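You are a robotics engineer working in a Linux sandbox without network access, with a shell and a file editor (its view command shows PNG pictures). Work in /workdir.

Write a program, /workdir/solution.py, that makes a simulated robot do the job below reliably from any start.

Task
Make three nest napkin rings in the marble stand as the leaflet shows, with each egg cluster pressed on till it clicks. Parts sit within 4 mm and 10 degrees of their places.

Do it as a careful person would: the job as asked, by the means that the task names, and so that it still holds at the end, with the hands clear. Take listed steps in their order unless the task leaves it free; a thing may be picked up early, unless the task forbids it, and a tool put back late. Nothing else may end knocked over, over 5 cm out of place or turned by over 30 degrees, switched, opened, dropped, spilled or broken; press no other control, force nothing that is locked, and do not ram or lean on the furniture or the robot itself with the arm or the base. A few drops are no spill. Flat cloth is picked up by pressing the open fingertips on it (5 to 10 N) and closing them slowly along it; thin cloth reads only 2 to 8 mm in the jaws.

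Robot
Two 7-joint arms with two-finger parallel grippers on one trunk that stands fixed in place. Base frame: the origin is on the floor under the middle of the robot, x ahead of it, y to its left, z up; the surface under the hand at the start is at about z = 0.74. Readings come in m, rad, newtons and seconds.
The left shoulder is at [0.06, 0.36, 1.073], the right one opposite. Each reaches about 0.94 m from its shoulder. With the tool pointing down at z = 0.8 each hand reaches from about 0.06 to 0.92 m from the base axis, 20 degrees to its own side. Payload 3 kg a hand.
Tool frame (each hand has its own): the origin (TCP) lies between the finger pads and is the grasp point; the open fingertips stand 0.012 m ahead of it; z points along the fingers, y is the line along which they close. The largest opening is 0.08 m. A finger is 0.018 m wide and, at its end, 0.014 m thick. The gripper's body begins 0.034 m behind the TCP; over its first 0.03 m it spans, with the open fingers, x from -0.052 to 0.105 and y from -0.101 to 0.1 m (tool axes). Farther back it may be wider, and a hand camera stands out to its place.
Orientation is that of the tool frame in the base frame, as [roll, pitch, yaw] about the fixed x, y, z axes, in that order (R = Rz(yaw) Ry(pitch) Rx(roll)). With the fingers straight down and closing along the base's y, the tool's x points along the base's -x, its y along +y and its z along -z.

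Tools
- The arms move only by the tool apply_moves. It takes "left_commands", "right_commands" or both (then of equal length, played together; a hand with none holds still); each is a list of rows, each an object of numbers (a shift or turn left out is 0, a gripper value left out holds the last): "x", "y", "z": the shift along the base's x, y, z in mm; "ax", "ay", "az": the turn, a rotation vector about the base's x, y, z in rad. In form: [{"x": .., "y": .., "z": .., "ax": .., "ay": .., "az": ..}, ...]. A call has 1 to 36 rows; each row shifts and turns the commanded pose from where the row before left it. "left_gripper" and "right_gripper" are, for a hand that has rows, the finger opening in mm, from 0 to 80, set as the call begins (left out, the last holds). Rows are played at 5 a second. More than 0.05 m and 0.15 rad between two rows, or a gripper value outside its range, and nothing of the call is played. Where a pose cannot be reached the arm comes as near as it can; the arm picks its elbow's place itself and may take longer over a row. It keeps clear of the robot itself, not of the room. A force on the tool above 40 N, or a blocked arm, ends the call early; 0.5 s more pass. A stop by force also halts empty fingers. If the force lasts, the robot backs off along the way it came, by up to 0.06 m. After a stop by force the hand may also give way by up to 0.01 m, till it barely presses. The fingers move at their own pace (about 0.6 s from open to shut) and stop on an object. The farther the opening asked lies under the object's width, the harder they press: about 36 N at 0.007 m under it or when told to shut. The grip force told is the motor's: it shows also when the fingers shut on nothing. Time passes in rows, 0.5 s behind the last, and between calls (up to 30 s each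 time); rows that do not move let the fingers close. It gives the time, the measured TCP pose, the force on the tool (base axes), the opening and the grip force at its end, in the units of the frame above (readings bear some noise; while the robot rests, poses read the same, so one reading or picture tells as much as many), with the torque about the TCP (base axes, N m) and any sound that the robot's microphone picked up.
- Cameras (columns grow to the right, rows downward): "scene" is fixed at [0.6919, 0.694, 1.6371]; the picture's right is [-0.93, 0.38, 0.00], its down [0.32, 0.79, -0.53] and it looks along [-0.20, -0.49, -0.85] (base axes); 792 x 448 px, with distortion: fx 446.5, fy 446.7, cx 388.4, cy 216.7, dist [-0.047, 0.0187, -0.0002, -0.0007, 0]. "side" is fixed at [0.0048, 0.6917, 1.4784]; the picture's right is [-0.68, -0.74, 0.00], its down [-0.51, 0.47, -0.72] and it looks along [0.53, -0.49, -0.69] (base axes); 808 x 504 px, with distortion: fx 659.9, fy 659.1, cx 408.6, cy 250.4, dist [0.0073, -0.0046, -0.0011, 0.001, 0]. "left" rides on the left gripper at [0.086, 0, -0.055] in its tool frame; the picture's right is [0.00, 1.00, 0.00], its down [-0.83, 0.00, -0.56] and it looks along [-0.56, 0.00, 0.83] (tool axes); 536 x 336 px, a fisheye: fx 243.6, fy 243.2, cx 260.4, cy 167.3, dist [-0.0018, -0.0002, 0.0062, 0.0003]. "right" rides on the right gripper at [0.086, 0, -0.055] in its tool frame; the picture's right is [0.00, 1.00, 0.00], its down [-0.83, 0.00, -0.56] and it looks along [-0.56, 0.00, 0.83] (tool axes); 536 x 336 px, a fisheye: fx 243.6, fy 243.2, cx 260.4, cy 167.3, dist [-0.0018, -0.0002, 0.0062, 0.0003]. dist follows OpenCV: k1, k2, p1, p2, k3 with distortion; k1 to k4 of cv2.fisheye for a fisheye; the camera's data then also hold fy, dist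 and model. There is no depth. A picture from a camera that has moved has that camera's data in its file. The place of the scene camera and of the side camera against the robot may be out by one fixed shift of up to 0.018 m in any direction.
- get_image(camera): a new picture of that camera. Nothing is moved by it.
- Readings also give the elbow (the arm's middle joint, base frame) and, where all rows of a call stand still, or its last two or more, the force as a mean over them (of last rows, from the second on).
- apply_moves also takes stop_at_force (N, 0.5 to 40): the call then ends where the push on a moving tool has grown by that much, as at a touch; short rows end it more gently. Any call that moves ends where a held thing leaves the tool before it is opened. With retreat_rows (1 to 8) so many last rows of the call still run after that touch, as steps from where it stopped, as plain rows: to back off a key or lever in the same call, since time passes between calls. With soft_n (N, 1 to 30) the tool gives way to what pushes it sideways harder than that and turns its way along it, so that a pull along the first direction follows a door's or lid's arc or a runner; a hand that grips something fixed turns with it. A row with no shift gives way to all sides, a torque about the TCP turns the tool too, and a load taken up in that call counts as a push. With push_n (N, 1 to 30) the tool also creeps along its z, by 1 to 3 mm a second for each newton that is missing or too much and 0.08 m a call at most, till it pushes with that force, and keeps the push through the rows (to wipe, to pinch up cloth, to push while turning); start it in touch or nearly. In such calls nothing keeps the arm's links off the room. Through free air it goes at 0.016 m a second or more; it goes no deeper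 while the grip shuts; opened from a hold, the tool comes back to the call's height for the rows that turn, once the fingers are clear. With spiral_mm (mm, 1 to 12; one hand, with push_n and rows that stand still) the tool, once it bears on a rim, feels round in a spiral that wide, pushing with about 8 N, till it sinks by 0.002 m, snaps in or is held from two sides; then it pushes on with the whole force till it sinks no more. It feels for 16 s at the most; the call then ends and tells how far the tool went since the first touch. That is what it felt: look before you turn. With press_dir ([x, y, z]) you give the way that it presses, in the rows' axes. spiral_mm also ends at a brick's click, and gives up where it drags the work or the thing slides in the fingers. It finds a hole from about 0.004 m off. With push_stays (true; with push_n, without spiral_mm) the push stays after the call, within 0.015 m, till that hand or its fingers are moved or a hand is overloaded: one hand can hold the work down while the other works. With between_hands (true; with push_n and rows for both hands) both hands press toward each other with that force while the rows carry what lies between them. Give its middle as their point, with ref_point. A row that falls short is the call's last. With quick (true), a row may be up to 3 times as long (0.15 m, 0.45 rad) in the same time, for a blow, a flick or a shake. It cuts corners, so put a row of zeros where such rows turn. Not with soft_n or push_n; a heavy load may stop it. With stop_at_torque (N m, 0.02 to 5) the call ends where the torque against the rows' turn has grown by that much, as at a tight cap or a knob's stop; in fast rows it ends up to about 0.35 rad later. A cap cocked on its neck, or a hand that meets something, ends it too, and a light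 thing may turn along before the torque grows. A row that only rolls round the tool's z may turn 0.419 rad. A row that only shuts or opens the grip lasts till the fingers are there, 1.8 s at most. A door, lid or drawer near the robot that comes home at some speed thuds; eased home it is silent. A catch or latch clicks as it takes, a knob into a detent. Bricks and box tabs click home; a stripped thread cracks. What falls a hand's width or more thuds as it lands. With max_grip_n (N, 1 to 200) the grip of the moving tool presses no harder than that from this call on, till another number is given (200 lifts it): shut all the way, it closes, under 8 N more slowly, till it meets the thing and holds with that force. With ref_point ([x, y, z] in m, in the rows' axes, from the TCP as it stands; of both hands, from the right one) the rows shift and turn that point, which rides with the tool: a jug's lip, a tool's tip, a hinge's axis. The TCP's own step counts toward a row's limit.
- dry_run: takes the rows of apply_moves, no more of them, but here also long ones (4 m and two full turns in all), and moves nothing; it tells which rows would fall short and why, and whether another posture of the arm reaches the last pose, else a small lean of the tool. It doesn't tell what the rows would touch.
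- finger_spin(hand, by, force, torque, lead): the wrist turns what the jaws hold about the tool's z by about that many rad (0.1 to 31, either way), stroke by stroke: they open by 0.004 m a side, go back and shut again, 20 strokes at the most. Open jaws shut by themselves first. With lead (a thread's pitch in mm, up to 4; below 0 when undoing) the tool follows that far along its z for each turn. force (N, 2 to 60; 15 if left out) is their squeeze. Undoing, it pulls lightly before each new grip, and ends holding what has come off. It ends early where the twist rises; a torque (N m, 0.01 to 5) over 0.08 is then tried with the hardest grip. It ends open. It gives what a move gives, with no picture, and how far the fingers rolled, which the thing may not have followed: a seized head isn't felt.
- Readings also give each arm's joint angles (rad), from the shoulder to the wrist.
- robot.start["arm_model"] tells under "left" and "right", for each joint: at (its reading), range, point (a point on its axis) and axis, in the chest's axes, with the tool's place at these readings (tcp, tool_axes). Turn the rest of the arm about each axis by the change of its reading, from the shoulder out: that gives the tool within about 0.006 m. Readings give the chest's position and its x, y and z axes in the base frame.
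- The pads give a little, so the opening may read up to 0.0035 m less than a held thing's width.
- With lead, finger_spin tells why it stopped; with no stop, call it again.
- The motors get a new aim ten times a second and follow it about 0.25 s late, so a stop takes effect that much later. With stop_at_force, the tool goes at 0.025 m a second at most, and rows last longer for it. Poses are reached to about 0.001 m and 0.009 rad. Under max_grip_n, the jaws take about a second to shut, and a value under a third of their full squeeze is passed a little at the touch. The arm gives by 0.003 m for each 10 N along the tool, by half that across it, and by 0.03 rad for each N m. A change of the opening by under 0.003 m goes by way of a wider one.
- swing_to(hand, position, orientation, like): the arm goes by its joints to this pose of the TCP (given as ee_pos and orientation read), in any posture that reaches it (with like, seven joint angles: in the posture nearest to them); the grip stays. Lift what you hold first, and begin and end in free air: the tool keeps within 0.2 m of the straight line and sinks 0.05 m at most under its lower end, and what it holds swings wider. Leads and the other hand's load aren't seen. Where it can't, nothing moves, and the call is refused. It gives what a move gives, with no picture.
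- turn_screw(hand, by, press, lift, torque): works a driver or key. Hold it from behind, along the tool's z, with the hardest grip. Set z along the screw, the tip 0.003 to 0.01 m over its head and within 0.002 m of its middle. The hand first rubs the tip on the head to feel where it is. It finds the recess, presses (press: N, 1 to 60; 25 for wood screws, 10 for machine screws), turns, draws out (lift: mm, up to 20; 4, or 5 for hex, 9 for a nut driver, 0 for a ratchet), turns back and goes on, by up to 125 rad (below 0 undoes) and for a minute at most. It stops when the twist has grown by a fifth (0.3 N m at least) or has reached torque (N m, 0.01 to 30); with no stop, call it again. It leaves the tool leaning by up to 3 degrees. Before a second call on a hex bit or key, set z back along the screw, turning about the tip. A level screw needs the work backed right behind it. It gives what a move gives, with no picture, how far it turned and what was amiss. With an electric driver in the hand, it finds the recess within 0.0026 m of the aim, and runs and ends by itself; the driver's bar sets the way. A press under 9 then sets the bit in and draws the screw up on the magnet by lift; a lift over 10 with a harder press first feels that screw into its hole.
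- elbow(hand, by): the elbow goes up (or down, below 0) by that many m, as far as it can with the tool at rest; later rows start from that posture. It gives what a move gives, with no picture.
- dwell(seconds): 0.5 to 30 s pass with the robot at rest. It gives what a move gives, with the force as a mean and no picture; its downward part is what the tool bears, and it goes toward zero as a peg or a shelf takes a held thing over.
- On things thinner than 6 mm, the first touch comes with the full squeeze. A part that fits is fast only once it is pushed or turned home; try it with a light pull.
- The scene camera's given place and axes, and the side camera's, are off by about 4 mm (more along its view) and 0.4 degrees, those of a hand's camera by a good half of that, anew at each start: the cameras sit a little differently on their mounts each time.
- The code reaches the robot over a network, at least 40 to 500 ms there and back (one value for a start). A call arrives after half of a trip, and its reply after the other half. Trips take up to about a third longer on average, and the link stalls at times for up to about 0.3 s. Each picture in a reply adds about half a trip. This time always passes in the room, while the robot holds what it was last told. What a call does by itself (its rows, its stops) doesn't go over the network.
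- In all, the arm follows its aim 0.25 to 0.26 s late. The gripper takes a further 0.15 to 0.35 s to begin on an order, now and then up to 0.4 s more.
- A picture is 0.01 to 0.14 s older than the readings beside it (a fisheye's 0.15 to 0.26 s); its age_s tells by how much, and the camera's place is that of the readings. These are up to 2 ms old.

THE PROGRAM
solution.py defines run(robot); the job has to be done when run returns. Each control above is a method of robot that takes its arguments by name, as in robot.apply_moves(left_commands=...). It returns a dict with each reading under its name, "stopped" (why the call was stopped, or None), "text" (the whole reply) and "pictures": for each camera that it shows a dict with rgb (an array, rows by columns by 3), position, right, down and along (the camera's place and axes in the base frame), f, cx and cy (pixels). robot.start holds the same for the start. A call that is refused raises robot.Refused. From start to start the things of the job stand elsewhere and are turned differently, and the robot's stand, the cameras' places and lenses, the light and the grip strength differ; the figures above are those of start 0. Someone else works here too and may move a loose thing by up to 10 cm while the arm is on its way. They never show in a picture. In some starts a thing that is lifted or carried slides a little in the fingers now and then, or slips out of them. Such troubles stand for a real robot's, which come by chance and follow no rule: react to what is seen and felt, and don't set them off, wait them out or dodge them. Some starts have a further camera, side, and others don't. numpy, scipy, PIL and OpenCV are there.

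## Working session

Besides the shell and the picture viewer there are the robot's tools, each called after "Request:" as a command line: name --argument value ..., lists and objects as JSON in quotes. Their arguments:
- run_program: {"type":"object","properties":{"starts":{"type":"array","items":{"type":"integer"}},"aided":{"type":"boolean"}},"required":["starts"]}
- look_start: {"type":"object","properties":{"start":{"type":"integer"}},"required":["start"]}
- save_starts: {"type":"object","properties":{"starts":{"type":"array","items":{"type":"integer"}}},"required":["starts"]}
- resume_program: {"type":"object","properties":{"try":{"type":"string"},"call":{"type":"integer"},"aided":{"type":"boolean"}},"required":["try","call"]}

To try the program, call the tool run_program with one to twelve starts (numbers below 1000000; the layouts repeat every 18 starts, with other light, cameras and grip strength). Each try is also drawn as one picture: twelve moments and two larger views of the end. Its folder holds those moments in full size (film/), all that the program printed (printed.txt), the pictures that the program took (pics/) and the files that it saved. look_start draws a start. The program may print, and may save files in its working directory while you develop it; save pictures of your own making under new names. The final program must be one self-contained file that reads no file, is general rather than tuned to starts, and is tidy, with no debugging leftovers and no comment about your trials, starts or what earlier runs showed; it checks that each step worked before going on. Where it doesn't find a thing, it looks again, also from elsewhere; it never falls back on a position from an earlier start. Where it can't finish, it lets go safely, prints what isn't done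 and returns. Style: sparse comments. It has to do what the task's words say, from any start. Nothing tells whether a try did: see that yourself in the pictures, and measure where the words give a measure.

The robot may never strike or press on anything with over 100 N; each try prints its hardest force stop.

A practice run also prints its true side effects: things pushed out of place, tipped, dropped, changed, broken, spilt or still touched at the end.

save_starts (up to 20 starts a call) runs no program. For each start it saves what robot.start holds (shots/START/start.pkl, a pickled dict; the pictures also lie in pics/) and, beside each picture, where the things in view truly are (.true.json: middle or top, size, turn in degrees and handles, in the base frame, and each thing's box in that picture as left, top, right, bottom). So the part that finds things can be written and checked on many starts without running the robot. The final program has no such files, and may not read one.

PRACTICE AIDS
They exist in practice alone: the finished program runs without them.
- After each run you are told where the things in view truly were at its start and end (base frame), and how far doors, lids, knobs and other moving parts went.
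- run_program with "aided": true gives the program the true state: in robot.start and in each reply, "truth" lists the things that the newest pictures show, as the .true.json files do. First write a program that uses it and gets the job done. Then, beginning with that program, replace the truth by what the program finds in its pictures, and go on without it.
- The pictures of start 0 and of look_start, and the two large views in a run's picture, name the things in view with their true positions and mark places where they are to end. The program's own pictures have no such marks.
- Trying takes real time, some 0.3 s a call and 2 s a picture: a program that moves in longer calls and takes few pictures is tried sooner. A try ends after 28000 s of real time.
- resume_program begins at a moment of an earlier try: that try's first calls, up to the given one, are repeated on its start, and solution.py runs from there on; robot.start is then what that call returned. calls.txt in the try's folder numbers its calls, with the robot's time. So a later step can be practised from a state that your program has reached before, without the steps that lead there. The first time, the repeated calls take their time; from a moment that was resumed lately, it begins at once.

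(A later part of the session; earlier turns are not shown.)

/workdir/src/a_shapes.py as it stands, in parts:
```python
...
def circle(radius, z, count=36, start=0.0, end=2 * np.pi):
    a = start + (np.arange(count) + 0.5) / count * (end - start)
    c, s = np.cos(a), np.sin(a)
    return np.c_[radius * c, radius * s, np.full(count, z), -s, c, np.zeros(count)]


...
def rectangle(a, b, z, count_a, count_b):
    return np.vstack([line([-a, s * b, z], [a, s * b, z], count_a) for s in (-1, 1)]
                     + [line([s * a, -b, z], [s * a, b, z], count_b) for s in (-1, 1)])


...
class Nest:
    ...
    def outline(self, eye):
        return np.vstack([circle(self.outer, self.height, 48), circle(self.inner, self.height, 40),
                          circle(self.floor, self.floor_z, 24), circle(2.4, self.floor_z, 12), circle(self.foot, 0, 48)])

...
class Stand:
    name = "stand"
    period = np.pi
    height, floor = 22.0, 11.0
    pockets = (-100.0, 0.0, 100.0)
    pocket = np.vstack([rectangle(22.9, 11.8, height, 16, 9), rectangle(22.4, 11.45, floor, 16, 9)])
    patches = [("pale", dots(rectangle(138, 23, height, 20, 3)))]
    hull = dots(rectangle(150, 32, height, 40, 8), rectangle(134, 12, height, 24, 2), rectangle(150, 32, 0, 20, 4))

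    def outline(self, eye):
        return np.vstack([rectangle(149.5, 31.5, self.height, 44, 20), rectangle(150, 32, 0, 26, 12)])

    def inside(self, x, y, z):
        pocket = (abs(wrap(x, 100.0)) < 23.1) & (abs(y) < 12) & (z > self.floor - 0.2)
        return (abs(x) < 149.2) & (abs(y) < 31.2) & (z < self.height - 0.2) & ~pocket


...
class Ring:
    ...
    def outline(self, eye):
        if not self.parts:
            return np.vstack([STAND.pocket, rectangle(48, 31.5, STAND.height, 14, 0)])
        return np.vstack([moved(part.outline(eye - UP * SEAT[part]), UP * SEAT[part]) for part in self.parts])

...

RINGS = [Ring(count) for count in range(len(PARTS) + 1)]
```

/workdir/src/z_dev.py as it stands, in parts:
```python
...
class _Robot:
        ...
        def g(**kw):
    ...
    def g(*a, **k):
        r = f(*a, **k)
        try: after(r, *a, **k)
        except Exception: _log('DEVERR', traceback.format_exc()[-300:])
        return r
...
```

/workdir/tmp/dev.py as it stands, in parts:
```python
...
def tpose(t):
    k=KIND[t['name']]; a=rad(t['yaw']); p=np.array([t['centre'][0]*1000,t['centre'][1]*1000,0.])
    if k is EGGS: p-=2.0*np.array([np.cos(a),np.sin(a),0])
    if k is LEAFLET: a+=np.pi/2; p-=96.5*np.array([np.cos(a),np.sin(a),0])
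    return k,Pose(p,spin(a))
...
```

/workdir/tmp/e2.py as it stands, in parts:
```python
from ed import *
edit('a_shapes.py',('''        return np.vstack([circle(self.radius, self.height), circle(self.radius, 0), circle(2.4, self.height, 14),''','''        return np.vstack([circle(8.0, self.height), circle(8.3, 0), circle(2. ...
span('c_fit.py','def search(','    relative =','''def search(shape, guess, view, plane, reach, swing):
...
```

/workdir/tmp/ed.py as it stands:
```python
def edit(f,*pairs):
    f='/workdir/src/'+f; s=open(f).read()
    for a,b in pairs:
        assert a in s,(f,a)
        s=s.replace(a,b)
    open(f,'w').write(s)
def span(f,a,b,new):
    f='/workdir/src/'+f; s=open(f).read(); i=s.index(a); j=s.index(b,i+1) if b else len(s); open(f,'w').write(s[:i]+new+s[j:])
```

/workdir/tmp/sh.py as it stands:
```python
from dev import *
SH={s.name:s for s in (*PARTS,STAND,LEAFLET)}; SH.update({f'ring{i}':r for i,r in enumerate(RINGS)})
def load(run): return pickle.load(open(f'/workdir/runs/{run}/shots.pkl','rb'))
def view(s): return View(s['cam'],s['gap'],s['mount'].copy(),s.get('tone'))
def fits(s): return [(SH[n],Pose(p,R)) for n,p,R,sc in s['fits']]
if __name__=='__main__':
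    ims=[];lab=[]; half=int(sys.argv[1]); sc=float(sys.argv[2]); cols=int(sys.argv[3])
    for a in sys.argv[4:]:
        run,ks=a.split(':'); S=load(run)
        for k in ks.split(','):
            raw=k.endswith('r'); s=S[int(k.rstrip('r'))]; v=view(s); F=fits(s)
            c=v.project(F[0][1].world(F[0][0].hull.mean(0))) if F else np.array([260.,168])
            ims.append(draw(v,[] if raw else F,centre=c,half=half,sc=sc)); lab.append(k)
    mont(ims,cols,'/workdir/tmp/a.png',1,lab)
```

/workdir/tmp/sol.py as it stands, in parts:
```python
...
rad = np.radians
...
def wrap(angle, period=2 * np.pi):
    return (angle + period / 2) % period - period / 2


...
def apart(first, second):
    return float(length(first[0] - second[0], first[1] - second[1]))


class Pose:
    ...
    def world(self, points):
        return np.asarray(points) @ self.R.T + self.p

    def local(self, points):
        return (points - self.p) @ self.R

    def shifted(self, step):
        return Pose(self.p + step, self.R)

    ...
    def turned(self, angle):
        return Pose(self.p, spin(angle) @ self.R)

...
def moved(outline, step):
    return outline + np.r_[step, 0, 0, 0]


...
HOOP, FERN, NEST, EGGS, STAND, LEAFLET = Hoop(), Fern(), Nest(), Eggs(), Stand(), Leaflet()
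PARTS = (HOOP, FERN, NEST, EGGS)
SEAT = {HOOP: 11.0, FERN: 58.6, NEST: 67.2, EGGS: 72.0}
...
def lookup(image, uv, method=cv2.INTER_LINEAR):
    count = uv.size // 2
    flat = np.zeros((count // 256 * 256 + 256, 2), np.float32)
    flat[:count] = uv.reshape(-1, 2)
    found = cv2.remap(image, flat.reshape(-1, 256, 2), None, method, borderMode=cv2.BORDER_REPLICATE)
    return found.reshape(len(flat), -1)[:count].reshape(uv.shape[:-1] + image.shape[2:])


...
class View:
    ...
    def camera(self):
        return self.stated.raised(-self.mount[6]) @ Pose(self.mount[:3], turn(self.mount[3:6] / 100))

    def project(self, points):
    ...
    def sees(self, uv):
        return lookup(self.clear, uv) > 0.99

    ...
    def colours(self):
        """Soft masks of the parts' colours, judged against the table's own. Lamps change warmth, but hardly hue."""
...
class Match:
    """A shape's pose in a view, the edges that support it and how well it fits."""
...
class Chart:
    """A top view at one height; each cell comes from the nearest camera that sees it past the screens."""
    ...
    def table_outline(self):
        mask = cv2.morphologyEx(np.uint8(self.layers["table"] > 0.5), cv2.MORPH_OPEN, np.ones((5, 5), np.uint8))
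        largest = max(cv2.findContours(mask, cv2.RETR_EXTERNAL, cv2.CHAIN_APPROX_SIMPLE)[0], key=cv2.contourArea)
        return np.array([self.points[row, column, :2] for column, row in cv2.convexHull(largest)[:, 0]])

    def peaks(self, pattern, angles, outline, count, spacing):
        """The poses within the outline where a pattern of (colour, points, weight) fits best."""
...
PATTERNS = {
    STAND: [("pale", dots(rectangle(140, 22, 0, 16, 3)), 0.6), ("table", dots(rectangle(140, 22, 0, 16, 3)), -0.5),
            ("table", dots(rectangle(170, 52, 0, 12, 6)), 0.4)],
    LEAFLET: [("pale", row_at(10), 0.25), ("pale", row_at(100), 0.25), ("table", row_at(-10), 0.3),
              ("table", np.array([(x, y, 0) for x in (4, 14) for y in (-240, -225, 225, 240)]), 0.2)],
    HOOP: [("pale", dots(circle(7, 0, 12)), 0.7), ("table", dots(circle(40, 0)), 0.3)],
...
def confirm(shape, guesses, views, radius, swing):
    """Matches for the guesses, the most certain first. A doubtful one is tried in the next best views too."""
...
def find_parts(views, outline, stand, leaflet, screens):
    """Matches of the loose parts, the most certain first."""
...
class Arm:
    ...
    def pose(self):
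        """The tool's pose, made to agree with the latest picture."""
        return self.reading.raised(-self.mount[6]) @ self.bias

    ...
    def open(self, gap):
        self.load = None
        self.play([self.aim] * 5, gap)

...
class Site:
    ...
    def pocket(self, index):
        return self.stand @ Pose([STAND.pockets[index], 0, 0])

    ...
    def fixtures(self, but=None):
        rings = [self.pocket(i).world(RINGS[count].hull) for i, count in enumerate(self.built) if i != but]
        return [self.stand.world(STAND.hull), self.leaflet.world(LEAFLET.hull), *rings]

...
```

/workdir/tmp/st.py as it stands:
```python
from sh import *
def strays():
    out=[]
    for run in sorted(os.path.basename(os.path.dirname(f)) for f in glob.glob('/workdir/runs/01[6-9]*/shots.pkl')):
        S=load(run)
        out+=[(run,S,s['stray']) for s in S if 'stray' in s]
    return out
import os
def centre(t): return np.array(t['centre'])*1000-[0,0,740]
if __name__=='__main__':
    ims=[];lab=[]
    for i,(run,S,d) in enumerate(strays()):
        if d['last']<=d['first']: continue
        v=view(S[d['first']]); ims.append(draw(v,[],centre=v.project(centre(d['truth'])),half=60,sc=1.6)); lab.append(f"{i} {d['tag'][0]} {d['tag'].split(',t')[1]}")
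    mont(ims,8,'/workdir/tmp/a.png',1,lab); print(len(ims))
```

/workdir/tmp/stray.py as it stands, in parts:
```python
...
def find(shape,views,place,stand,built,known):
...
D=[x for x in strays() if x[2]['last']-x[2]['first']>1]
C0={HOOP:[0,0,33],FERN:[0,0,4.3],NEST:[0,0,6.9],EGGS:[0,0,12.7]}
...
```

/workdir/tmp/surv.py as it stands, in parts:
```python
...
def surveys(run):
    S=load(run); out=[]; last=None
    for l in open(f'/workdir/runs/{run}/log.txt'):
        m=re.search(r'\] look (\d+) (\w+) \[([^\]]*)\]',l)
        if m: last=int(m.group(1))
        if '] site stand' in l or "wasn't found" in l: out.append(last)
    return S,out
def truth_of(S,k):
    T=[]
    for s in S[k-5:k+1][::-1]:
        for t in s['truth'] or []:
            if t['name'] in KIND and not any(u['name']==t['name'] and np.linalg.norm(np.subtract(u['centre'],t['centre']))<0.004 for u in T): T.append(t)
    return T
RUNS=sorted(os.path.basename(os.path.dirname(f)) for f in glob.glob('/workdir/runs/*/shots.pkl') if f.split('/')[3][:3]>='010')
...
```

View /workdir/start0/pics/000_scene.png

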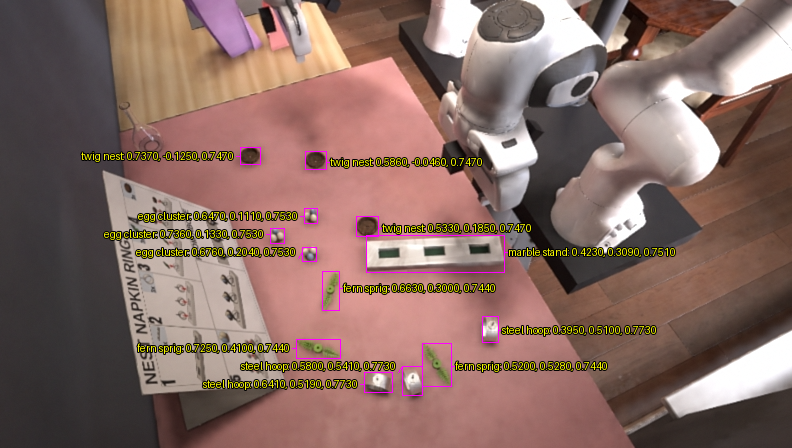

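```bash
cd /workdir/tmp; cat t6.py; python - <<'E'
from st import *
for run,S,d in strays():
    if d['shape']=='hoop': print(run[4:],d['tag'],d['last']-d['first'],end=' | ')
E
cat > t10.py <<'E'
from surv import *
from multiprocessing import Pool
class Assembly:
    name, period = "stand", np.pi
    patches, hull = STAND.patches, STAND.hull
    def __init__(self, built):
        self.members = [(STAND, np.zeros(3))] + [(part, np.array([x, 0, SEAT[part]])) for x, count in zip(STAND.pockets, built) for part in PARTS[:count]]
    def outline(self, eye):
        return np.vstack([moved(shape.outline(eye - at), at) for shape, at in self.members])
    def inside(self, x, y, z):
        return np.any([shape.inside(x - at[0], y, z - at[2]) for shape, at in self.members], axis=0)
def one(run):
    S,ks=surveys(run); out=[]
    for k in ks[1:]:
        V=[view(s) for s in S[k-5:k+1]]; TT=truth_of(S,k); T=[tpose(t) for t in TT]
        ts=[p for s,p in T if s is STAND][0]; head=lambda p:p.turned(wrap(p.yaw-rad(-60),np.pi)+rad(-60)-p.yaw); ts=head(ts)
        built=[sum(any(KIND[t['name']] is sh and abs(t['centre'][2]-z)<0.004 and apart(np.array(t['centre'])*1000,(ts@Pose([x,0,0])).p)<8 for t in TT) for sh,z in zip(PARTS,(.784,.803,.814,.825))) for x in STAND.pockets]
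        if not any(built): continue
        low=Chart(V,0); outline=low.table_outline(); lf=[p for s,p in T if s is LEAFLET]
        high=Chart(V,22,[p.world(LEAFLET.hull) for p in lf])
        G=[head(g) for g in high.peaks(PATTERNS[STAND], rad(np.arange(0, 180, 4)), outline, 3, 30)]
        msg=f"{run} {k} {built} G {[round(apart(g.p,ts.p)) for g in G]}"
        for sh in (STAND,Assembly(built)):
            t0=time.time()
            st=confirm(sh,G+[ts.shifted([2,2,0])],V,16,0.06)
            msg+=' | '+' '.join(f"{apart(m.pose.p,ts.p):.0f}:{m.score:.2f}" for m in st)+f' {time.time()-t0:.0f}s'
        out.append(msg)
    return out
if __name__=='__main__':
    for o in Pool(2).imap(one,RUNS):
        if o: print('\n'.join(o),flush=True)
E
timeout 560 python t10.py
```

```text
from surv import *
rng=np.random.default_rng(0); res={s.name:([],[]) for s in PARTS}
for run in RUNS[:15]:
    S=load(run)
    for k,s in enumerate(S[6:],6):
        v=view(s); T=[tpose(t)+(t,) for t in s['truth'] or [] if t['name'] in KIND]
        def met(sh,p):
            uv=v.project(p.world(np.vstack([x for _,x in sh.patches]))); seen=v.sees(uv)
            if np.linalg.norm(p.p-v.camera.p)<300 and seen.mean()>0.6: return lookup(v.colours['table'],uv[seen]).mean()
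        for sh,p,t in T:
            if sh in PARTS and t['foot_top_z'][0]<0.742 and t['tilt']<5:
                m=met(sh,p.shifted(rng.normal(size=3)*[2.5,2.5,0]).turned(rng.normal()*0.03))
                if m is not None: res[sh.name][0].append((round(float(m),2),run,k))
                a=rng.uniform(0,6.3); q=p.shifted(75*np.array([np.cos(a),np.sin(a),0]))
                if all(apart(q.p,o.p)>(60 if sh2 in PARTS else 190) for sh2,o,_ in T):
                    m=met(sh,q)
                    if m is not None: res[sh.name][1].append(m)
for n,(a,b) in res.items(): print(n,len(a),sorted(a)[-4:],len(b),np.percentile(b,[5,10,25,50]))
start26 h:d48,h36,t90,y38,z11 5 | start26 h:d73,h78,t90,y18,z34 5 | start26 h:d63,h27,t75,y55,z19 5 | start27 h:d36,h36,t57,y48,z28 5 | start28 h:d130,h12,t90,y68,z11 5 | start28 h:d46,h35,t90,y-92,z11 5 | start28 h:d52,h36,t74,y-52,z20 5 | start30 h:d40,h36,t57,y-41,z28 5 | start30 h:d40,h37,t75,y-51,z19 5 | start33 h:d64,h30,t75,y54,z19 5 | start33 h:d85,h17,t74,y-51,z20 5 | start33 h:d40,h35,t35,y39,z34 5 | start34 h:d126,h13,t90,y162,z11 5 | start34 h:d194,h24,t90,y186,z11 5 | 010_start24 28 [1, 1, 0] G [12, 19, 38] | 1:0.77 1:0.77 1:0.77 21:0.55 0s | 1:0.60 1:0.60 2:0.58 50:0.31 1s
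011_start19 24 [1, 1, 0] G [8, 37, 26] | 0:0.76 0:0.76 8:0.71 22:0.53 0s | 1:0.63 1:0.63 7:0.47 18:0.28 1s
011_start28 31 [2, 1, 1] G [6, 28, 33] | 13:0.74 0:0.72 0:0.72 21:0.70 1s | 0:0.58 0:0.58 21:0.35 13:0.19 2s
011_start29 29 [1, 1, 0] G [9, 24, 51] | 1:0.86 1:0.86 37:0.61 28:0.59 0s | 1:0.74 1:0.74 5:0.42 51:0.28 1s
011_start29 35 [1, 1, 0] G [7, 36, 26] | 2:0.85 2:0.85 24:0.65 26:0.58 0s | 2:0.66 2:0.66 6:0.46 33:0.20 1s
011_start29 41 [1, 1, 0] G [2, 33, 34] | 1:0.85 1:0.85 29:0.60 27:0.55 0s | 1:0.68 1:0.68 35:0.39 20:0.28 1s
011_start29 47 [1, 1, 0] G [9, 24, 38] | 1:0.87 1:0.87 28:0.68 27:0.61 0s | 1:0.71 1:0.71 4:0.43 28:0.28 1s
011_start30 26 [1, 1, 1] G [15, 18, 41] | 1:0.75 1:0.75 1:0.75 28:0.62 0s | 1:0.56 1:0.56 1:0.55 47:0.19 1s
011_start32 42 [1, 1, 1] G [4, 32, 35] | 0:0.76 0:0.76 16:0.59 24:0.53 0s | 1:0.58 1:0.58 17:0.22 24:0.14 2s
016_start18 26 [1, 1, 1] G [9, 51, 86] | 1:0.85 1:0.85 85:0.56 37:0.55 0s | 0:0.56 0:0.56 99:0.43 56:0.15 2s
016_start18 33 [1, 1, 1] G [9, 36, 36] | 1:0.90 1:0.90 25:0.62 27:0.60 0s | 0:0.55 0:0.55 26:0.23 20:0.21 2s
016_start18 40 [1, 1, 1] G [10, 22, 37] | 1:0.74 1:0.74 27:0.60 18:0.58 0s | 1:0.59 1:0.59 1:0.40 41:0.15 2s
016_start18 88 [1, 2, 3] G [1, 71, 36] | 0:0.68 0:0.68 74:0.53 20:0.48 1s | 1:0.57 1:0.57 21:0.16 69:0.13 2s
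016_start19 27 [1, 0, 0] G [5, 28, 33] | 1:0.80 1:0.80 20:0.58 21:0.52 0s | 0:0.68 0:0.68 18:0.61 14:0.59 1s
016_start19 38 [1, 1, 0] G [14, 20, 43] | 0:0.76 0:0.76 0:0.76 37:0.53 0s | 0:0.66 0:0.66 2:0.55 46:0.09 1s
016_start19 44 [1, 1, 0] G [9, 39, 29] | 1:0.73 1:0.73 21:0.59 26:0.55 0s | 0:0.62 0:0.62 7:0.46 30:0.18 1s
016_start19 50 [1, 1, 0] G [1, 30, 33] | 1:0.74 1:0.74 25:0.69 20:0.51 0s | 1:0.64 1:0.64 14:0.37 19:0.35 1s
016_start19 71 [1, 2, 0] G [9, 22, 37] | 0:0.74 0:0.74 26:0.53 21:0.52 0s | 1:0.63 1:0.63 5:0.45 22:0.17 2s
016_start19 77 [1, 2, 0] G [16, 20, 52] | 0:0.69 0:0.68 0:0.68 58:0.46 1s | 0:0.62 0:0.62 2:0.52 44:0.10 1s
016_start19 83 [1, 2, 0] G [8, 24, 44] | 0:0.72 0:0.72 61:0.65 13:0.64 1s | 1:0.64 1:0.63 1:0.54 43:0.10 1s
016_start19 101 [1, 2, 0] G [9, 22, 37] | 1:0.70 0:0.70 8:0.55 22:0.53 1s | 0:0.62 0:0.62 6:0.40 28:0.10 1s
016_start19 119 [1, 2, 0] G [9, 21, 49] | 1:0.63 1:0.63 1:0.63 37:0.44 1s | 1:0.55 1:0.55 3:0.44 45:0.09 1s
016_start19 130 [1, 2, 0] G [8, 24, 45] | 0:0.64 1:0.63 14:0.62 55:0.60 1s | 1:0.61 1:0.61 1:0.47 47:0.08 1s
016_start19 150 [1, 2, 0] G [9, 21, 44] | 1:0.59 0:0.59 28:0.52 13:0.45 1s | 1:0.59 1:0.58 0:0.50 47:0.07 1s
016_start19 156 [1, 2, 0] G [5, 33, 36] | 1:0.58 1:0.51 22:0.46 27:0.38 1s | 1:0.55 0:0.54 16:0.24 22:0.10 1s
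016_start19 162 [1, 2, 0] G [5, 33, 33] | 1:0.59 1:0.59 28:0.57 21:0.47 1s | 1:0.57 1:0.57 17:0.28 16:0.27 2s
016_start19 177 [1, 2, 0] G [9, 21, 44] | 1:0.62 1:0.62 1:0.53 28:0.49 1s | 0:0.59 0:0.59 0:0.49 28:0.17 2s
016_start20 25 [1, 1, 0] G [10, 27, 37] | 1:0.86 1:0.86 12:0.62 27:0.59 0s | 0:0.62 0:0.62 8:0.60 20:0.24 1s
016_start20 31 [1, 1, 0] G [10, 31, 34] | 1:0.86 1:0.86 19:0.59 18:0.58 0s | 1:0.64 1:0.64 15:0.31 25:0.28 1s
016_start20 52 [1, 2, 0] G [4, 33, 37] | 1:0.84 1:0.84 40:0.60 46:0.57 0s | 1:0.63 1:0.63 16:0.30 24:0.23 2s
016_start20 63 [1, 2, 0] G [10, 20, 41] | 1:0.78 1:0.77 41:0.60 10:0.53 0s | 1:0.66 1:0.66 2:0.58 47:0.22 1s
016_start20 69 [1, 2, 0] G [4, 627, 663] | 1:0.74 1:0.74 626:0.38 669:0.23 0s | 1:0.58 1:0.58 614:0.09 674:0.07 1s
016_start20 83 [1, 2, 0] G [3, 35, 30] | 0:0.82 0:0.82 16:0.57 43:0.53 0s | 1:0.63 1:0.63 14:0.23 36:0.19 2s
016_start20 101 [1, 2, 0] G [3, 28, 607] | 1:0.78 1:0.78 14:0.56 594:0.45 1s | 0:0.62 0:0.62 9:0.34 594:0.15 1s
016_start20 109 [1, 2, 0] G [6, 614, 654] | 1:0.69 1:0.69 616:0.38 646:0.24 1s | 1:0.52 1:0.52 601:0.10 668:0.07 1s
016_start20 130 [1, 2, 0] G [6, 25, 594] | 0:0.66 0:0.66 12:0.50 590:0.31 1s | 1:0.60 1:0.60 13:0.24 608:0.09 2s
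016_start20 137 [1, 2, 0] G [6, 33, 35] | 1:0.66 1:0.66 46:0.62 14:0.50 1s | 1:0.59 1:0.59 15:0.27 22:0.27 2s
016_start20 144 [1, 2, 0] G [6, 614, 654] | 1:0.65 1:0.65 616:0.38 652:0.24 1s | 1:0.53 1:0.53 602:0.09 652:0.06 1s
016_start20 151 [1, 2, 0] G [6, 611, 28] | 42:0.68 0:0.65 0:0.65 615:0.30 1s | 1:0.61 1:0.61 40:0.23 610:0.09 1s
016_start20 157 [1, 2, 0] G [6, 30, 35] | 1:0.65 1:0.65 52:0.65 13:0.48 1s | 1:0.57 1:0.57 14:0.31 22:0.27 2s
016_start20 164 [1, 2, 0] G [3, 611, 654] | 1:0.63 1:0.63 616:0.35 650:0.24 0s | 1:0.60 1:0.60 616:0.13 668:0.06 1s
016_start20 170 [1, 2, 0] G [6, 28, 594] | 0:0.68 0:0.68 42:0.68 589:0.31 1s | 1:0.62 1:0.62 13:0.24 609:0.10 1s
016_start21 33 [1, 1, 1] G [9, 22, 53] | 1:0.83 1:0.83 5:0.72 60:0.59 0s | 1:0.65 1:0.65 3:0.48 45:0.18 2s
016_start21 46 [1, 2, 2] G [13, 19, 45] | 1:0.68 1:0.68 1:0.68 44:0.60 1s | 0:0.56 0:0.56 0:0.56 48:0.16 2s
016_start21 95 [1, 2, 3] G [14, 42, 17] | 23:0.62 26:0.59 6:0.58 3:0.56 0s | 0:0.60 0:0.59 0:0.59 56:0.15 2s
016_start22 63 [1, 2, 3] G [21, 21, 60] | 4:0.69 0:0.67 22:0.56 71:0.54 1s | 2:0.54 1:0.51 1:0.50 55:0.10 2s
016_start22 70 [1, 2, 3] G [16, 21, 60] | 30:0.62 21:0.61 29:0.59 68:0.50 0s | 1:0.64 1:0.64 3:0.50 69:0.17 3s
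016_start22 77 [1, 2, 3] G [16, 17, 60] | 2:0.70 2:0.70 2:0.70 63:0.48 0s | 2:0.53 2:0.53 2:0.53 72:0.11 2s
016_start22 92 [1, 2, 3] G [16, 25, 45] | 1:0.64 29:0.62 29:0.62 25:0.62 0s | 1:0.62 1:0.62 6:0.31 62:0.22 3s
016_start23 73 [1, 2, 3] G [7, 37, 27] | 1:0.64 1:0.64 38:0.53 21:0.52 0s | 1:0.54 1:0.54 31:0.18 48:0.12 3s
016_start23 79 [1, 2, 3] G [3, 30, 51] | 1:0.64 1:0.64 14:0.58 36:0.48 1s | 1:0.56 1:0.56 14:0.21 49:0.15 3s
016_start23 85 [1, 2, 3] G [5, 41, 47] | 1:0.73 1:0.73 37:0.60 26:0.55 0s | 2:0.52 2:0.52 49:0.16 32:0.15 3s
016_start23 91 [1, 2, 3] G [7, 37, 27] | 1:0.63 1:0.63 39:0.54 21:0.52 0s | 1:0.51 1:0.51 11:0.18 49:0.12 3s
016_start24 76 [1, 2, 3] G [13, 45, 602] | 1:0.53 1:0.52 27:0.40 589:0.27 1s | 1:0.52 1:0.52 48:0.10 606:0.06 2s
016_start24 76 [1, 2, 3] G [13, 45, 602] | 1:0.53 1:0.52 27:0.40 589:0.27 1s | 1:0.52 1:0.52 48:0.10 606:0.06 2s
016_start24 76 [1, 2, 3] G [13, 45, 602] | 1:0.53 1:0.52 27:0.40 589:0.27 1s | 1:0.52 1:0.52 48:0.10 606:0.06 2s
016_start25 61 [1, 2, 3] G [6, 34, 35] | 0:0.66 0:0.66 41:0.60 18:0.49 1s | 1:0.50 1:0.50 18:0.17 49:0.16 4s
016_start25 68 [1, 2, 3] G [8, 24, 57] | 0:0.66 0:0.65 8:0.61 63:0.57 0s | 1:0.51 1:0.51 8:0.35 71:0.16 3s
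016_start25 75 [1, 2, 3] G [6, 32, 42] | 0:0.77 0:0.77 15:0.61 43:0.54 0s | 1:0.53 1:0.53 17:0.19 24:0.18 3s
016_start25 94 [1, 2, 3] G [9, 582, 614] | 0:0.67 0:0.67 568:0.34 623:0.19 0s | 1:0.50 1:0.50 572:0.06 603:0.04 3s
```

```bash
cd /workdir/tmp; cat > t11.py <<'E'
from surv import *
from multiprocessing import Pool
from t10 import Assembly
class A2(Assembly):
    def outline(self,eye): return np.vstack([Assembly.outline(self,eye)]+[moved(STAND.pocket[:50],[x,0,0]) for x in STAND.pockets])
def one(run):
    S,ks=surveys(run); out=[]
    for k in ks[:1]+ks[1:][-1:]:
        V=[view(s) for s in S[k-5:k+1]]; TT=truth_of(S,k); T=[tpose(t) for t in TT]
        ts=[p for s,p in T if s is STAND][0]; head=lambda p:p.turned(wrap(p.yaw-rad(-60),np.pi)+rad(-60)-p.yaw); ts=head(ts)
        built=[sum(any(KIND[t['name']] is sh and abs(t['centre'][2]-z)<0.004 and apart(np.array(t['centre'])*1000,(ts@Pose([x,0,0])).p)<8 for t in TT) for sh,z in zip(PARTS,(.784,.803,.814,.825))) for x in STAND.pockets]
        low=Chart(V,0); outline=low.table_outline(); lf=[p for s,p in T if s is LEAFLET]
        high=Chart(V,22,[p.world(LEAFLET.hull) for p in lf])
        G=[head(g) for g in high.peaks(PATTERNS[STAND], rad(np.arange(0, 180, 4)), outline, 3, 30)]
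        r=[]
        for sh in (Assembly(built),A2(built)):
            st=confirm(sh,G,V,16,0.06)
            r+=[max([m.score for m in st if apart(m.pose.p,ts.p)<4]+[0]),max([m.score for m in st if apart(m.pose.p,ts.p)>12]+[0])]
        out.append((run,k,sum(built),*np.round(r,2)))
    return out
if __name__=='__main__':
    R=[x for o in Pool(2).imap(one,RUNS) for x in o]
    for first in (True,False):
        a=np.array([x[3:] for x in R if (x[2]==0)==first]); print(first,len(a),'min true',a[:,[0,2]].min(0),'max false',a[:,[1,3]].max(0),'margins',np.sort(a[:,0]-a[:,1])[:5],np.sort(a[:,2]-a[:,3])[:5])
    print([x for x in R if min(x[3],x[5])<0.5])
E
timeout 560 python t11.py
cat > t12.py <<'E'
from surv import *
rng=np.random.default_rng(0); A=[];B=[]
for run in RUNS[:15]+RUNS[-16:]:
    S=load(run)
    for k,s in enumerate(S[6:],6):
        if k%2: continue
        v=view(s); T=[tpose(t)+(t,) for t in s['truth'] or [] if t['name'] in KIND]
        def met(p):
            P=p.world(STAND.patches[0][1]); uv=v.project(P); seen=v.sees(uv)&(np.linalg.norm(P-v.camera.p,axis=1)<300)
            if seen.sum()>=16: return lookup(v.colours['table'],uv[seen]).mean()
        for sh,p,t in T:
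            if sh is STAND:
                m=met(p.shifted(rng.normal(size=3)*[2.5,2.5,0]).turned(rng.normal()*0.01))
                if m is not None: A.append((round(float(m),2),run,k))
                a=rng.uniform(0,6.3); m=met(p.shifted(55*np.array([np.cos(a),np.sin(a),0])))
                if m is not None: B.append(m)
print(len(A),sorted(A)[-8:],len(B),np.percentile(B,[5,10,25,50]))
E
timeout 500 python t12.py
```

```text
True 45 min true [0. 0.] max false [0.7  0.57] margins [-0.68 -0.64 -0.63 -0.53 -0.5 ] [-0.57 -0.43 -0.43 -0.39 -0.37]
False 14 min true [0.5  0.51] max false [0.35 0.33] margins [0.23 0.29 0.35 0.36 0.37] [0.27 0.31 0.35 0.37 0.38]
[('010_start24', 5, 0, np.float64(0.81), np.float64(0.61), np.float64(0.0), np.float64(0.57)), ('010_start27', 5, 0, np.float64(0.0), np.float64(0.5), np.float64(0.0), np.float64(0.39)), ('012_start18', 5, 0, np.float64(0.0), np.float64(0.64), np.float64(0.0), np.float64(0.36)), ('016_start18', 5, 0, np.float64(0.0), np.float64(0.63), np.float64(0.0), np.float64(0.36)), ('016_start24', 5, 0, np.float64(0.83), np.float64(0.61), np.float64(0.0), np.float64(0.43)), ('018_start27', 5, 0, np.float64(0.0), np.float64(0.68), np.float64(0.0), np.float64(0.43)), ('018_start30', 5, 0, np.float64(0.0), np.float64(0.53), np.float64(0.0), np.float64(0.37))]
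620 [(0.09, '011_start34', 36), (0.11, '011_start19', 42), (0.11, '011_start26', 40), (0.11, '011_start33', 34), (0.13, '011_start32', 58), (0.17, '011_start19', 12), (0.23, '016_start21', 12), (0.31, '011_start28', 12)] 590 [0.02 0.16 0.35 0.47]
```

```bash
cd /workdir/tmp; cat > t13.py <<'E'
from t11 import *
for run in ['010_start24','010_start27','012_start18','016_start24','018_start27','018_start30']:
    S,ks=surveys(run); k=ks[0]
    V=[view(s) for s in S[k-5:k+1]]; TT=truth_of(S,k); T=[tpose(t) for t in TT]
    ts=[p for s,p in T if s is STAND][0]
    low=Chart(V,0); outline=low.table_outline(); lf=[p for s,p in T if s is LEAFLET]
    high=Chart(V,22,[p.world(LEAFLET.hull) for p in lf])
    G=high.peaks(PATTERNS[STAND], rad(np.arange(0, 180, 4)), outline, 3, 30)
    for sh in (Assembly([0,0,0]),A2([0,0,0])):
        print(run,[(np.round(ts.local(m.pose.p)[:2],1).tolist(),round(m.score,2)) for m in confirm(sh,G,V,16,0.06)])
E
python t13.py
```

```text
010_start24 [([1.7, -2.3], 0.81), ([28.9, -2.4], 0.61), ([-22.0, -2.4], 0.6)]
010_start24 [([4.6, -2.5], 0.83), ([20.6, -1.2], 0.57), ([-13.4, -3.1], 0.5)]
010_start27 [([1.3, 4.4], 0.82), ([9.3, 4.5], 0.7), ([-72.5, 3.6], 0.49)]
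010_start27 [([-2.7, 4.3], 0.84), ([8.1, 4.4], 0.74), ([-84.3, 3.3], 0.39)]
012_start18 [([5.6, -2.6], 0.93), ([5.6, -2.6], 0.93), ([33.5, -2.5], 0.64)]
012_start18 [([5.7, -2.6], 0.89), ([5.8, -2.6], 0.89), ([33.0, -2.5], 0.37)]
016_start24 [([2.0, -2.5], 0.83), ([29.0, -2.5], 0.61), ([-22.0, -2.4], 0.6)]
016_start24 [([2.1, -2.7], 0.85), ([-9.1, -2.8], 0.54), ([22.1, -2.7], 0.43)]
018_start27 [([1.0, 4.3], 0.83), ([21.9, 4.5], 0.68), ([-73.0, 3.5], 0.49)]
018_start27 [([-3.3, 4.2], 0.84), ([21.8, 4.5], 0.43), ([-85.9, 3.0], 0.4)]
018_start30 [([-0.8, -4.0], 0.77), ([-3.5, -4.0], 0.73), ([23.6, -3.9], 0.53)]
018_start30 [([-2.2, -3.9], 0.8), ([-2.8, -3.9], 0.78), ([23.5, -3.2], 0.4)]
```

```bash
cd /workdir/tmp; cat > t14.py <<'E'
import stray
from stray import *
def one(i):
    run,S,d=D[i]; shape=SH[d['shape']]; V=[view(s) for s in S[d['first']:d['last']]]; c=centre(d['truth']); stand=Pose(*d['stand'])
    known=[(STAND,stand)]+[(p,(stand@Pose([x,0,SEAT[p]]))) for x,n in zip(STAND.pockets,d['built']) for p in PARTS[:n]]
    for t in S[d['first']]['truth']:
        if t['name'] in KIND and KIND[t['name']] is not STAND and np.linalg.norm(centre(t)-c)>8 and (t['foot_top_z'][0]<0.745): known.append(tpose(t))
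    rng=np.random.default_rng(i); r=find(shape,V,c+rng.normal(size=3)*12,stand,d['built'],known); out=[]
    for s,m,p in r:
        ms=[Match(shape,p,v) for v in V]
        out.append(dict(s=s,m=m,p=p.p,R=p.R,n=[len(x.points) for x in ms],e=[x.edge for x in ms],c=[x.colour for x in ms],err=np.linalg.norm(p.world(C0[shape])-c),tilt=np.degrees(p.tilt)))
    return out
if __name__=='__main__':
    R=Pool(2).map(one,range(len(D)),1); pickle.dump(R,open('cands.pkl','wb'))
    for i,r in enumerate(R):
        d=D[i][2]; tt=d['truth']['tilt']; good=[x for x in r if x['err']<6 and (abs(x['tilt']-tt)<15 or d['shape']=='fern')]
        if not good or good[0] is not r[0]:
            f=lambda x:f"s{x['s']:.2f} m{x['m']:.2f} n{np.mean(x['n']):.0f} err{x['err']:.0f} t{x['tilt']:.0f}"
            print(i,d['tag'],'best',f(r[0]),'| good',f(good[0]) if good else None)
E
timeout 570 python t14.py
```

```text
4 n:d38,h90,t180,y-105,z0 best s0.52 m1.06 n84 err4 t162 | good s0.44 m1.22 n84 err3 t170
6 e:d5,h78,t0,y12,z39 best s0.66 m0.84 n103 err43 t2 | good None
9 n:d3,h101,t0,y73,z0 best s0.56 m1.05 n84 err3 t168 | good s0.51 m1.03 n130 err1 t1
16 n:d58,h71,t0,y-70,z0 best s0.64 m1.11 n84 err4 t168 | good s0.56 m0.96 n131 err2 t1
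19 n:d9,h95,t0,y-98,z0 best s0.66 m1.23 n84 err3 t169 | good s0.60 m1.10 n130 err1 t3
23 n:d63,h78,t0,y65,z0 best s0.59 m1.11 n86 err3 t168 | good s0.55 m1.10 n128 err0 t2
28 n:d43,h90,t0,y-32,z23 best s0.65 m1.24 n82 err3 t169 | good s0.53 m1.15 n131 err1 t1
30 n:d59,h70,t0,y-68,z0 best s0.62 m1.17 n81 err2 t167 | good s0.55 m1.08 n133 err2 t3
33 n:d27,h90,t0,y-283,z0 best s0.69 m1.20 n84 err3 t171 | good s0.61 m1.11 n128 err1 t2
40 h:d36,h36,t57,y48,z28 best s0.72 m1.06 n118 err23 t123 | good s0.71 m1.18 n160 err1 t56
48 h:d40,h35,t35,y39,z34 best s0.60 m0.97 n116 err23 t130 | good s0.58 m1.03 n164 err2 t35
```

```bash
cd /workdir/tmp; cat > t15.py <<'E'
from stray import *
R=pickle.load(open('cands.pkl','rb'))
for al in (0.3,0.5,0.7,1):
    bad=[];marg=[]
    for i,r in enumerate(R):
        d=D[i][2]; tt=d['truth']['tilt']
        mer=lambda x:np.mean(np.array(x['e'])*np.minimum(1,np.array(x['c'])/0.7)*np.maximum(x['n'],40)**al)
        ok=lambda x:x['err']<6 and (abs(x['tilt']-tt)<22 or d['shape']=='fern')
        g=max([mer(x) for x in r if ok(x)]+[0]); b=max([mer(x) for x in r if not ok(x)]+[1e-3])
        marg.append((round(g/b,2),i,d['tag'][0],tt))
    print(al,sorted(marg)[:8])
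print([ (i,d['tag']) for i,(_,_,d) in enumerate(D) if d['shape']=='nest'])
E
python t15.py | sed 's/np.float64//g'
```

```text
0.3 [((0.0), 6, 'e', 0), ((0.94), 28, 'n', 0), ((1.0), 33, 'n', 0), ((1.01), 16, 'n', 0), ((1.03), 9, 'n', 0), ((1.03), 19, 'n', 0), ((1.03), 35, 'n', 180), ((1.04), 30, 'n', 0)]
0.5 [((0.0), 6, 'e', 0), ((1.03), 28, 'n', 0), ((1.04), 35, 'n', 180), ((1.09), 33, 'n', 0), ((1.1), 16, 'n', 0), ((1.13), 9, 'n', 0), ((1.13), 19, 'n', 0), ((1.14), 23, 'n', 0)]
0.7 [((0.0), 6, 'e', 0), ((1.05), 35, 'n', 180), ((1.08), 4, 'n', 180), ((1.14), 28, 'n', 0), ((1.18), 33, 'n', 0), ((1.18), 38, 'h', 90), ((1.2), 16, 'n', 0), ((1.2), 29, 'e', 0)]
1 [((0.0), 6, 'e', 0), ((0.95), 4, 'n', 180), ((0.98), 35, 'n', 180), ((1.2), 29, 'e', 0), ((1.2), 38, 'h', 90), ((1.25), 39, 'h', 75), ((1.25), 46, 'h', 75), ((1.26), 45, 'h', 75)]
[(4, 'n:d38,h90,t180,y-105,z0'), (9, 'n:d3,h101,t0,y73,z0'), (13, 'n:d42,h82,t44,y-46,z-10'), (16, 'n:d58,h71,t0,y-70,z0'), (19, 'n:d9,h95,t0,y-98,z0'), (23, 'n:d63,h78,t0,y65,z0'), (26, 'n:d13,h92,t52,y-14,z11'), (28, 'n:d43,h90,t0,y-32,z23'), (30, 'n:d59,h70,t0,y-68,z0'), (33, 'n:d27,h90,t0,y-283,z0'), (35, 'n:d5,h98,t180,y-70,z0')]
```

```bash
cd /workdir/tmp; python - <<'E'
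from ed import *
edit('a_shapes.py',
("circle(2.4, self.floor_z, 12), circle(self.foot, 0, 48)])","circle(2.4, self.floor_z, 12), circle(2.4, 0, 12),\n                          circle(self.foot, 0, 48)])"),
("""        return np.vstack([rectangle(149.5, 31.5, self.height, 44, 20), rectangle(150, 32, 0, 26, 12)])
""","""        rims = [moved(self.rim, [x, 0, 0]) for x in self.pockets]
        return np.vstack([rectangle(149.5, 31.5, self.height, 44, 20), rectangle(150, 32, 0, 26, 12), *rims])
"""),
("""    pocket = np.vstack([rectangle(22.9, 11.8, height, 16, 9), rectangle(22.4, 11.45, floor, 16, 9)])
""","""    rim = rectangle(22.9, 11.8, height, 16, 9)
"""),
("np.vstack([STAND.pocket, rectangle(48,","np.vstack([STAND.rim, rectangle(22.4, 11.45, STAND.floor, 16, 9), rectangle(48,"),
("""RINGS = [Ring""","""class Assembly:
    \"\"\"The stand with its rings, as far as they are built.\"\"\"
    period, patches, hull = STAND.period, STAND.patches, STAND.hull

    def __init__(self, built):
        self.members = [(STAND, np.zeros(3))]
        self.members += [(part, np.array([x, 0, SEAT[part]])) for x, count in zip(STAND.pockets, built) for part in PARTS[:count]]

    def outline(self, eye):
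        return np.vstack([moved(shape.outline(eye - at), at) for shape, at in self.members])

    def inside(self, x, y, z):
        return np.any([shape.inside(x - at[0], y, z - at[2]) for shape, at in self.members], axis=0)


RINGS = [Ring"""))
E
cat > t16.py <<'E'
from surv import *
from multiprocessing import Pool
def one(run):
    S,ks=surveys(run); out=[]
    for k in ks[:1]+ks[1:][-1:]:
        V=[view(s) for s in S[k-5:k+1]]; TT=truth_of(S,k); T=[tpose(t) for t in TT]
        site=Site(); site.stand=[p for s,p in T if s is STAND][0]; site.stand=site.stand.turned(wrap(site.stand.yaw-rad(-60),np.pi)+rad(-60)-site.stand.yaw)
        lf=[p for s,p in T if s is LEAFLET]
        if not lf: continue
        site.leaflet=lf[0]
        site.built=[sum(any(KIND[t['name']] is sh and abs(t['centre'][2]-z)<0.004 and apart(np.array(t['centre'])*1000,(site.stand@Pose([x,0,0])).p)<8 for t in TT) for sh,z in zip(PARTS,(.784,.803,.814,.825))) for x in STAND.pockets]
        loose=find_parts(V,Chart(V,0).table_outline(),site.stand,site.leaflet,site.fixtures())
        used=set()
        for t,(sh,p) in zip(TT,T):
            if sh in PARTS and t['foot_top_z'][0]<0.745:
                ms=[m for m in loose if m.shape is sh and apart(m.pose.p,p.p)<(12 if t['tilt']<8 else 35)]; used|={id(m) for m in ms}
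                out.append((sh.name,'up' if t['tilt']<8 else 'down',round(ms[0].score,2) if ms else 0,run,k,k==ks[0],t['tilt']))
        out+=[(m.shape.name,'false',round(m.score,2),run,k,k==ks[0],0) for m in loose if id(m) not in used]
    return out
if __name__=='__main__':
    R=[x for o in Pool(2).imap(one,RUNS) for x in o]; pickle.dump(R,open('svs.pkl','wb'))
    for s in PARTS:
        for kind in ('up','down','false'):
            a=np.sort([x[2] for x in R if x[0]==s.name and x[1]==kind]); print(s.name,kind,len(a),a[:14] if kind=='up' else a[-14:],np.percentile(a,[10,25,50]) if kind=='up' else '')
E
timeout 575 python t16.py
```

```text
hoop up 120 [0.   0.32 0.38 0.4  0.41 0.43 0.43 0.44 0.44 0.45 0.45 0.45 0.45 0.46] [0.45 0.5  0.55]
hoop down 19 [0.   0.   0.   0.   0.   0.   0.   0.   0.   0.   0.   0.33 0.37 0.42] 
hoop false 7 [0.28 0.28 0.29 0.31 0.38 0.41 0.42] 
fern up 154 [0.   0.51 0.51 0.54 0.54 0.54 0.54 0.55 0.55 0.55 0.55 0.55 0.55 0.55] [0.55 0.61 0.65]
fern down 2 [0.57 0.58] 
fern false 17 [0.28 0.28 0.28 0.29 0.29 0.29 0.3  0.31 0.31 0.31 0.32 0.33 0.33 0.34] 
nest up 161 [0.46 0.51 0.51 0.52 0.53 0.53 0.53 0.53 0.54 0.54 0.55 0.56 0.56 0.57] [0.57 0.61 0.64]
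nest down 4 [0.   0.43 0.49 0.6 ] 
nest false 2 [0.4 0.5] 
egg cluster up 161 [0.47 0.48 0.48 0.48 0.48 0.48 0.49 0.49 0.49 0.49 0.5  0.5  0.5  0.5 ] [0.5  0.54 0.58]
egg cluster down 12 [0.   0.   0.   0.37 0.4  0.41 0.41 0.43 0.44 0.44 0.45 0.51] 
egg cluster false 1 [0.31] 
```

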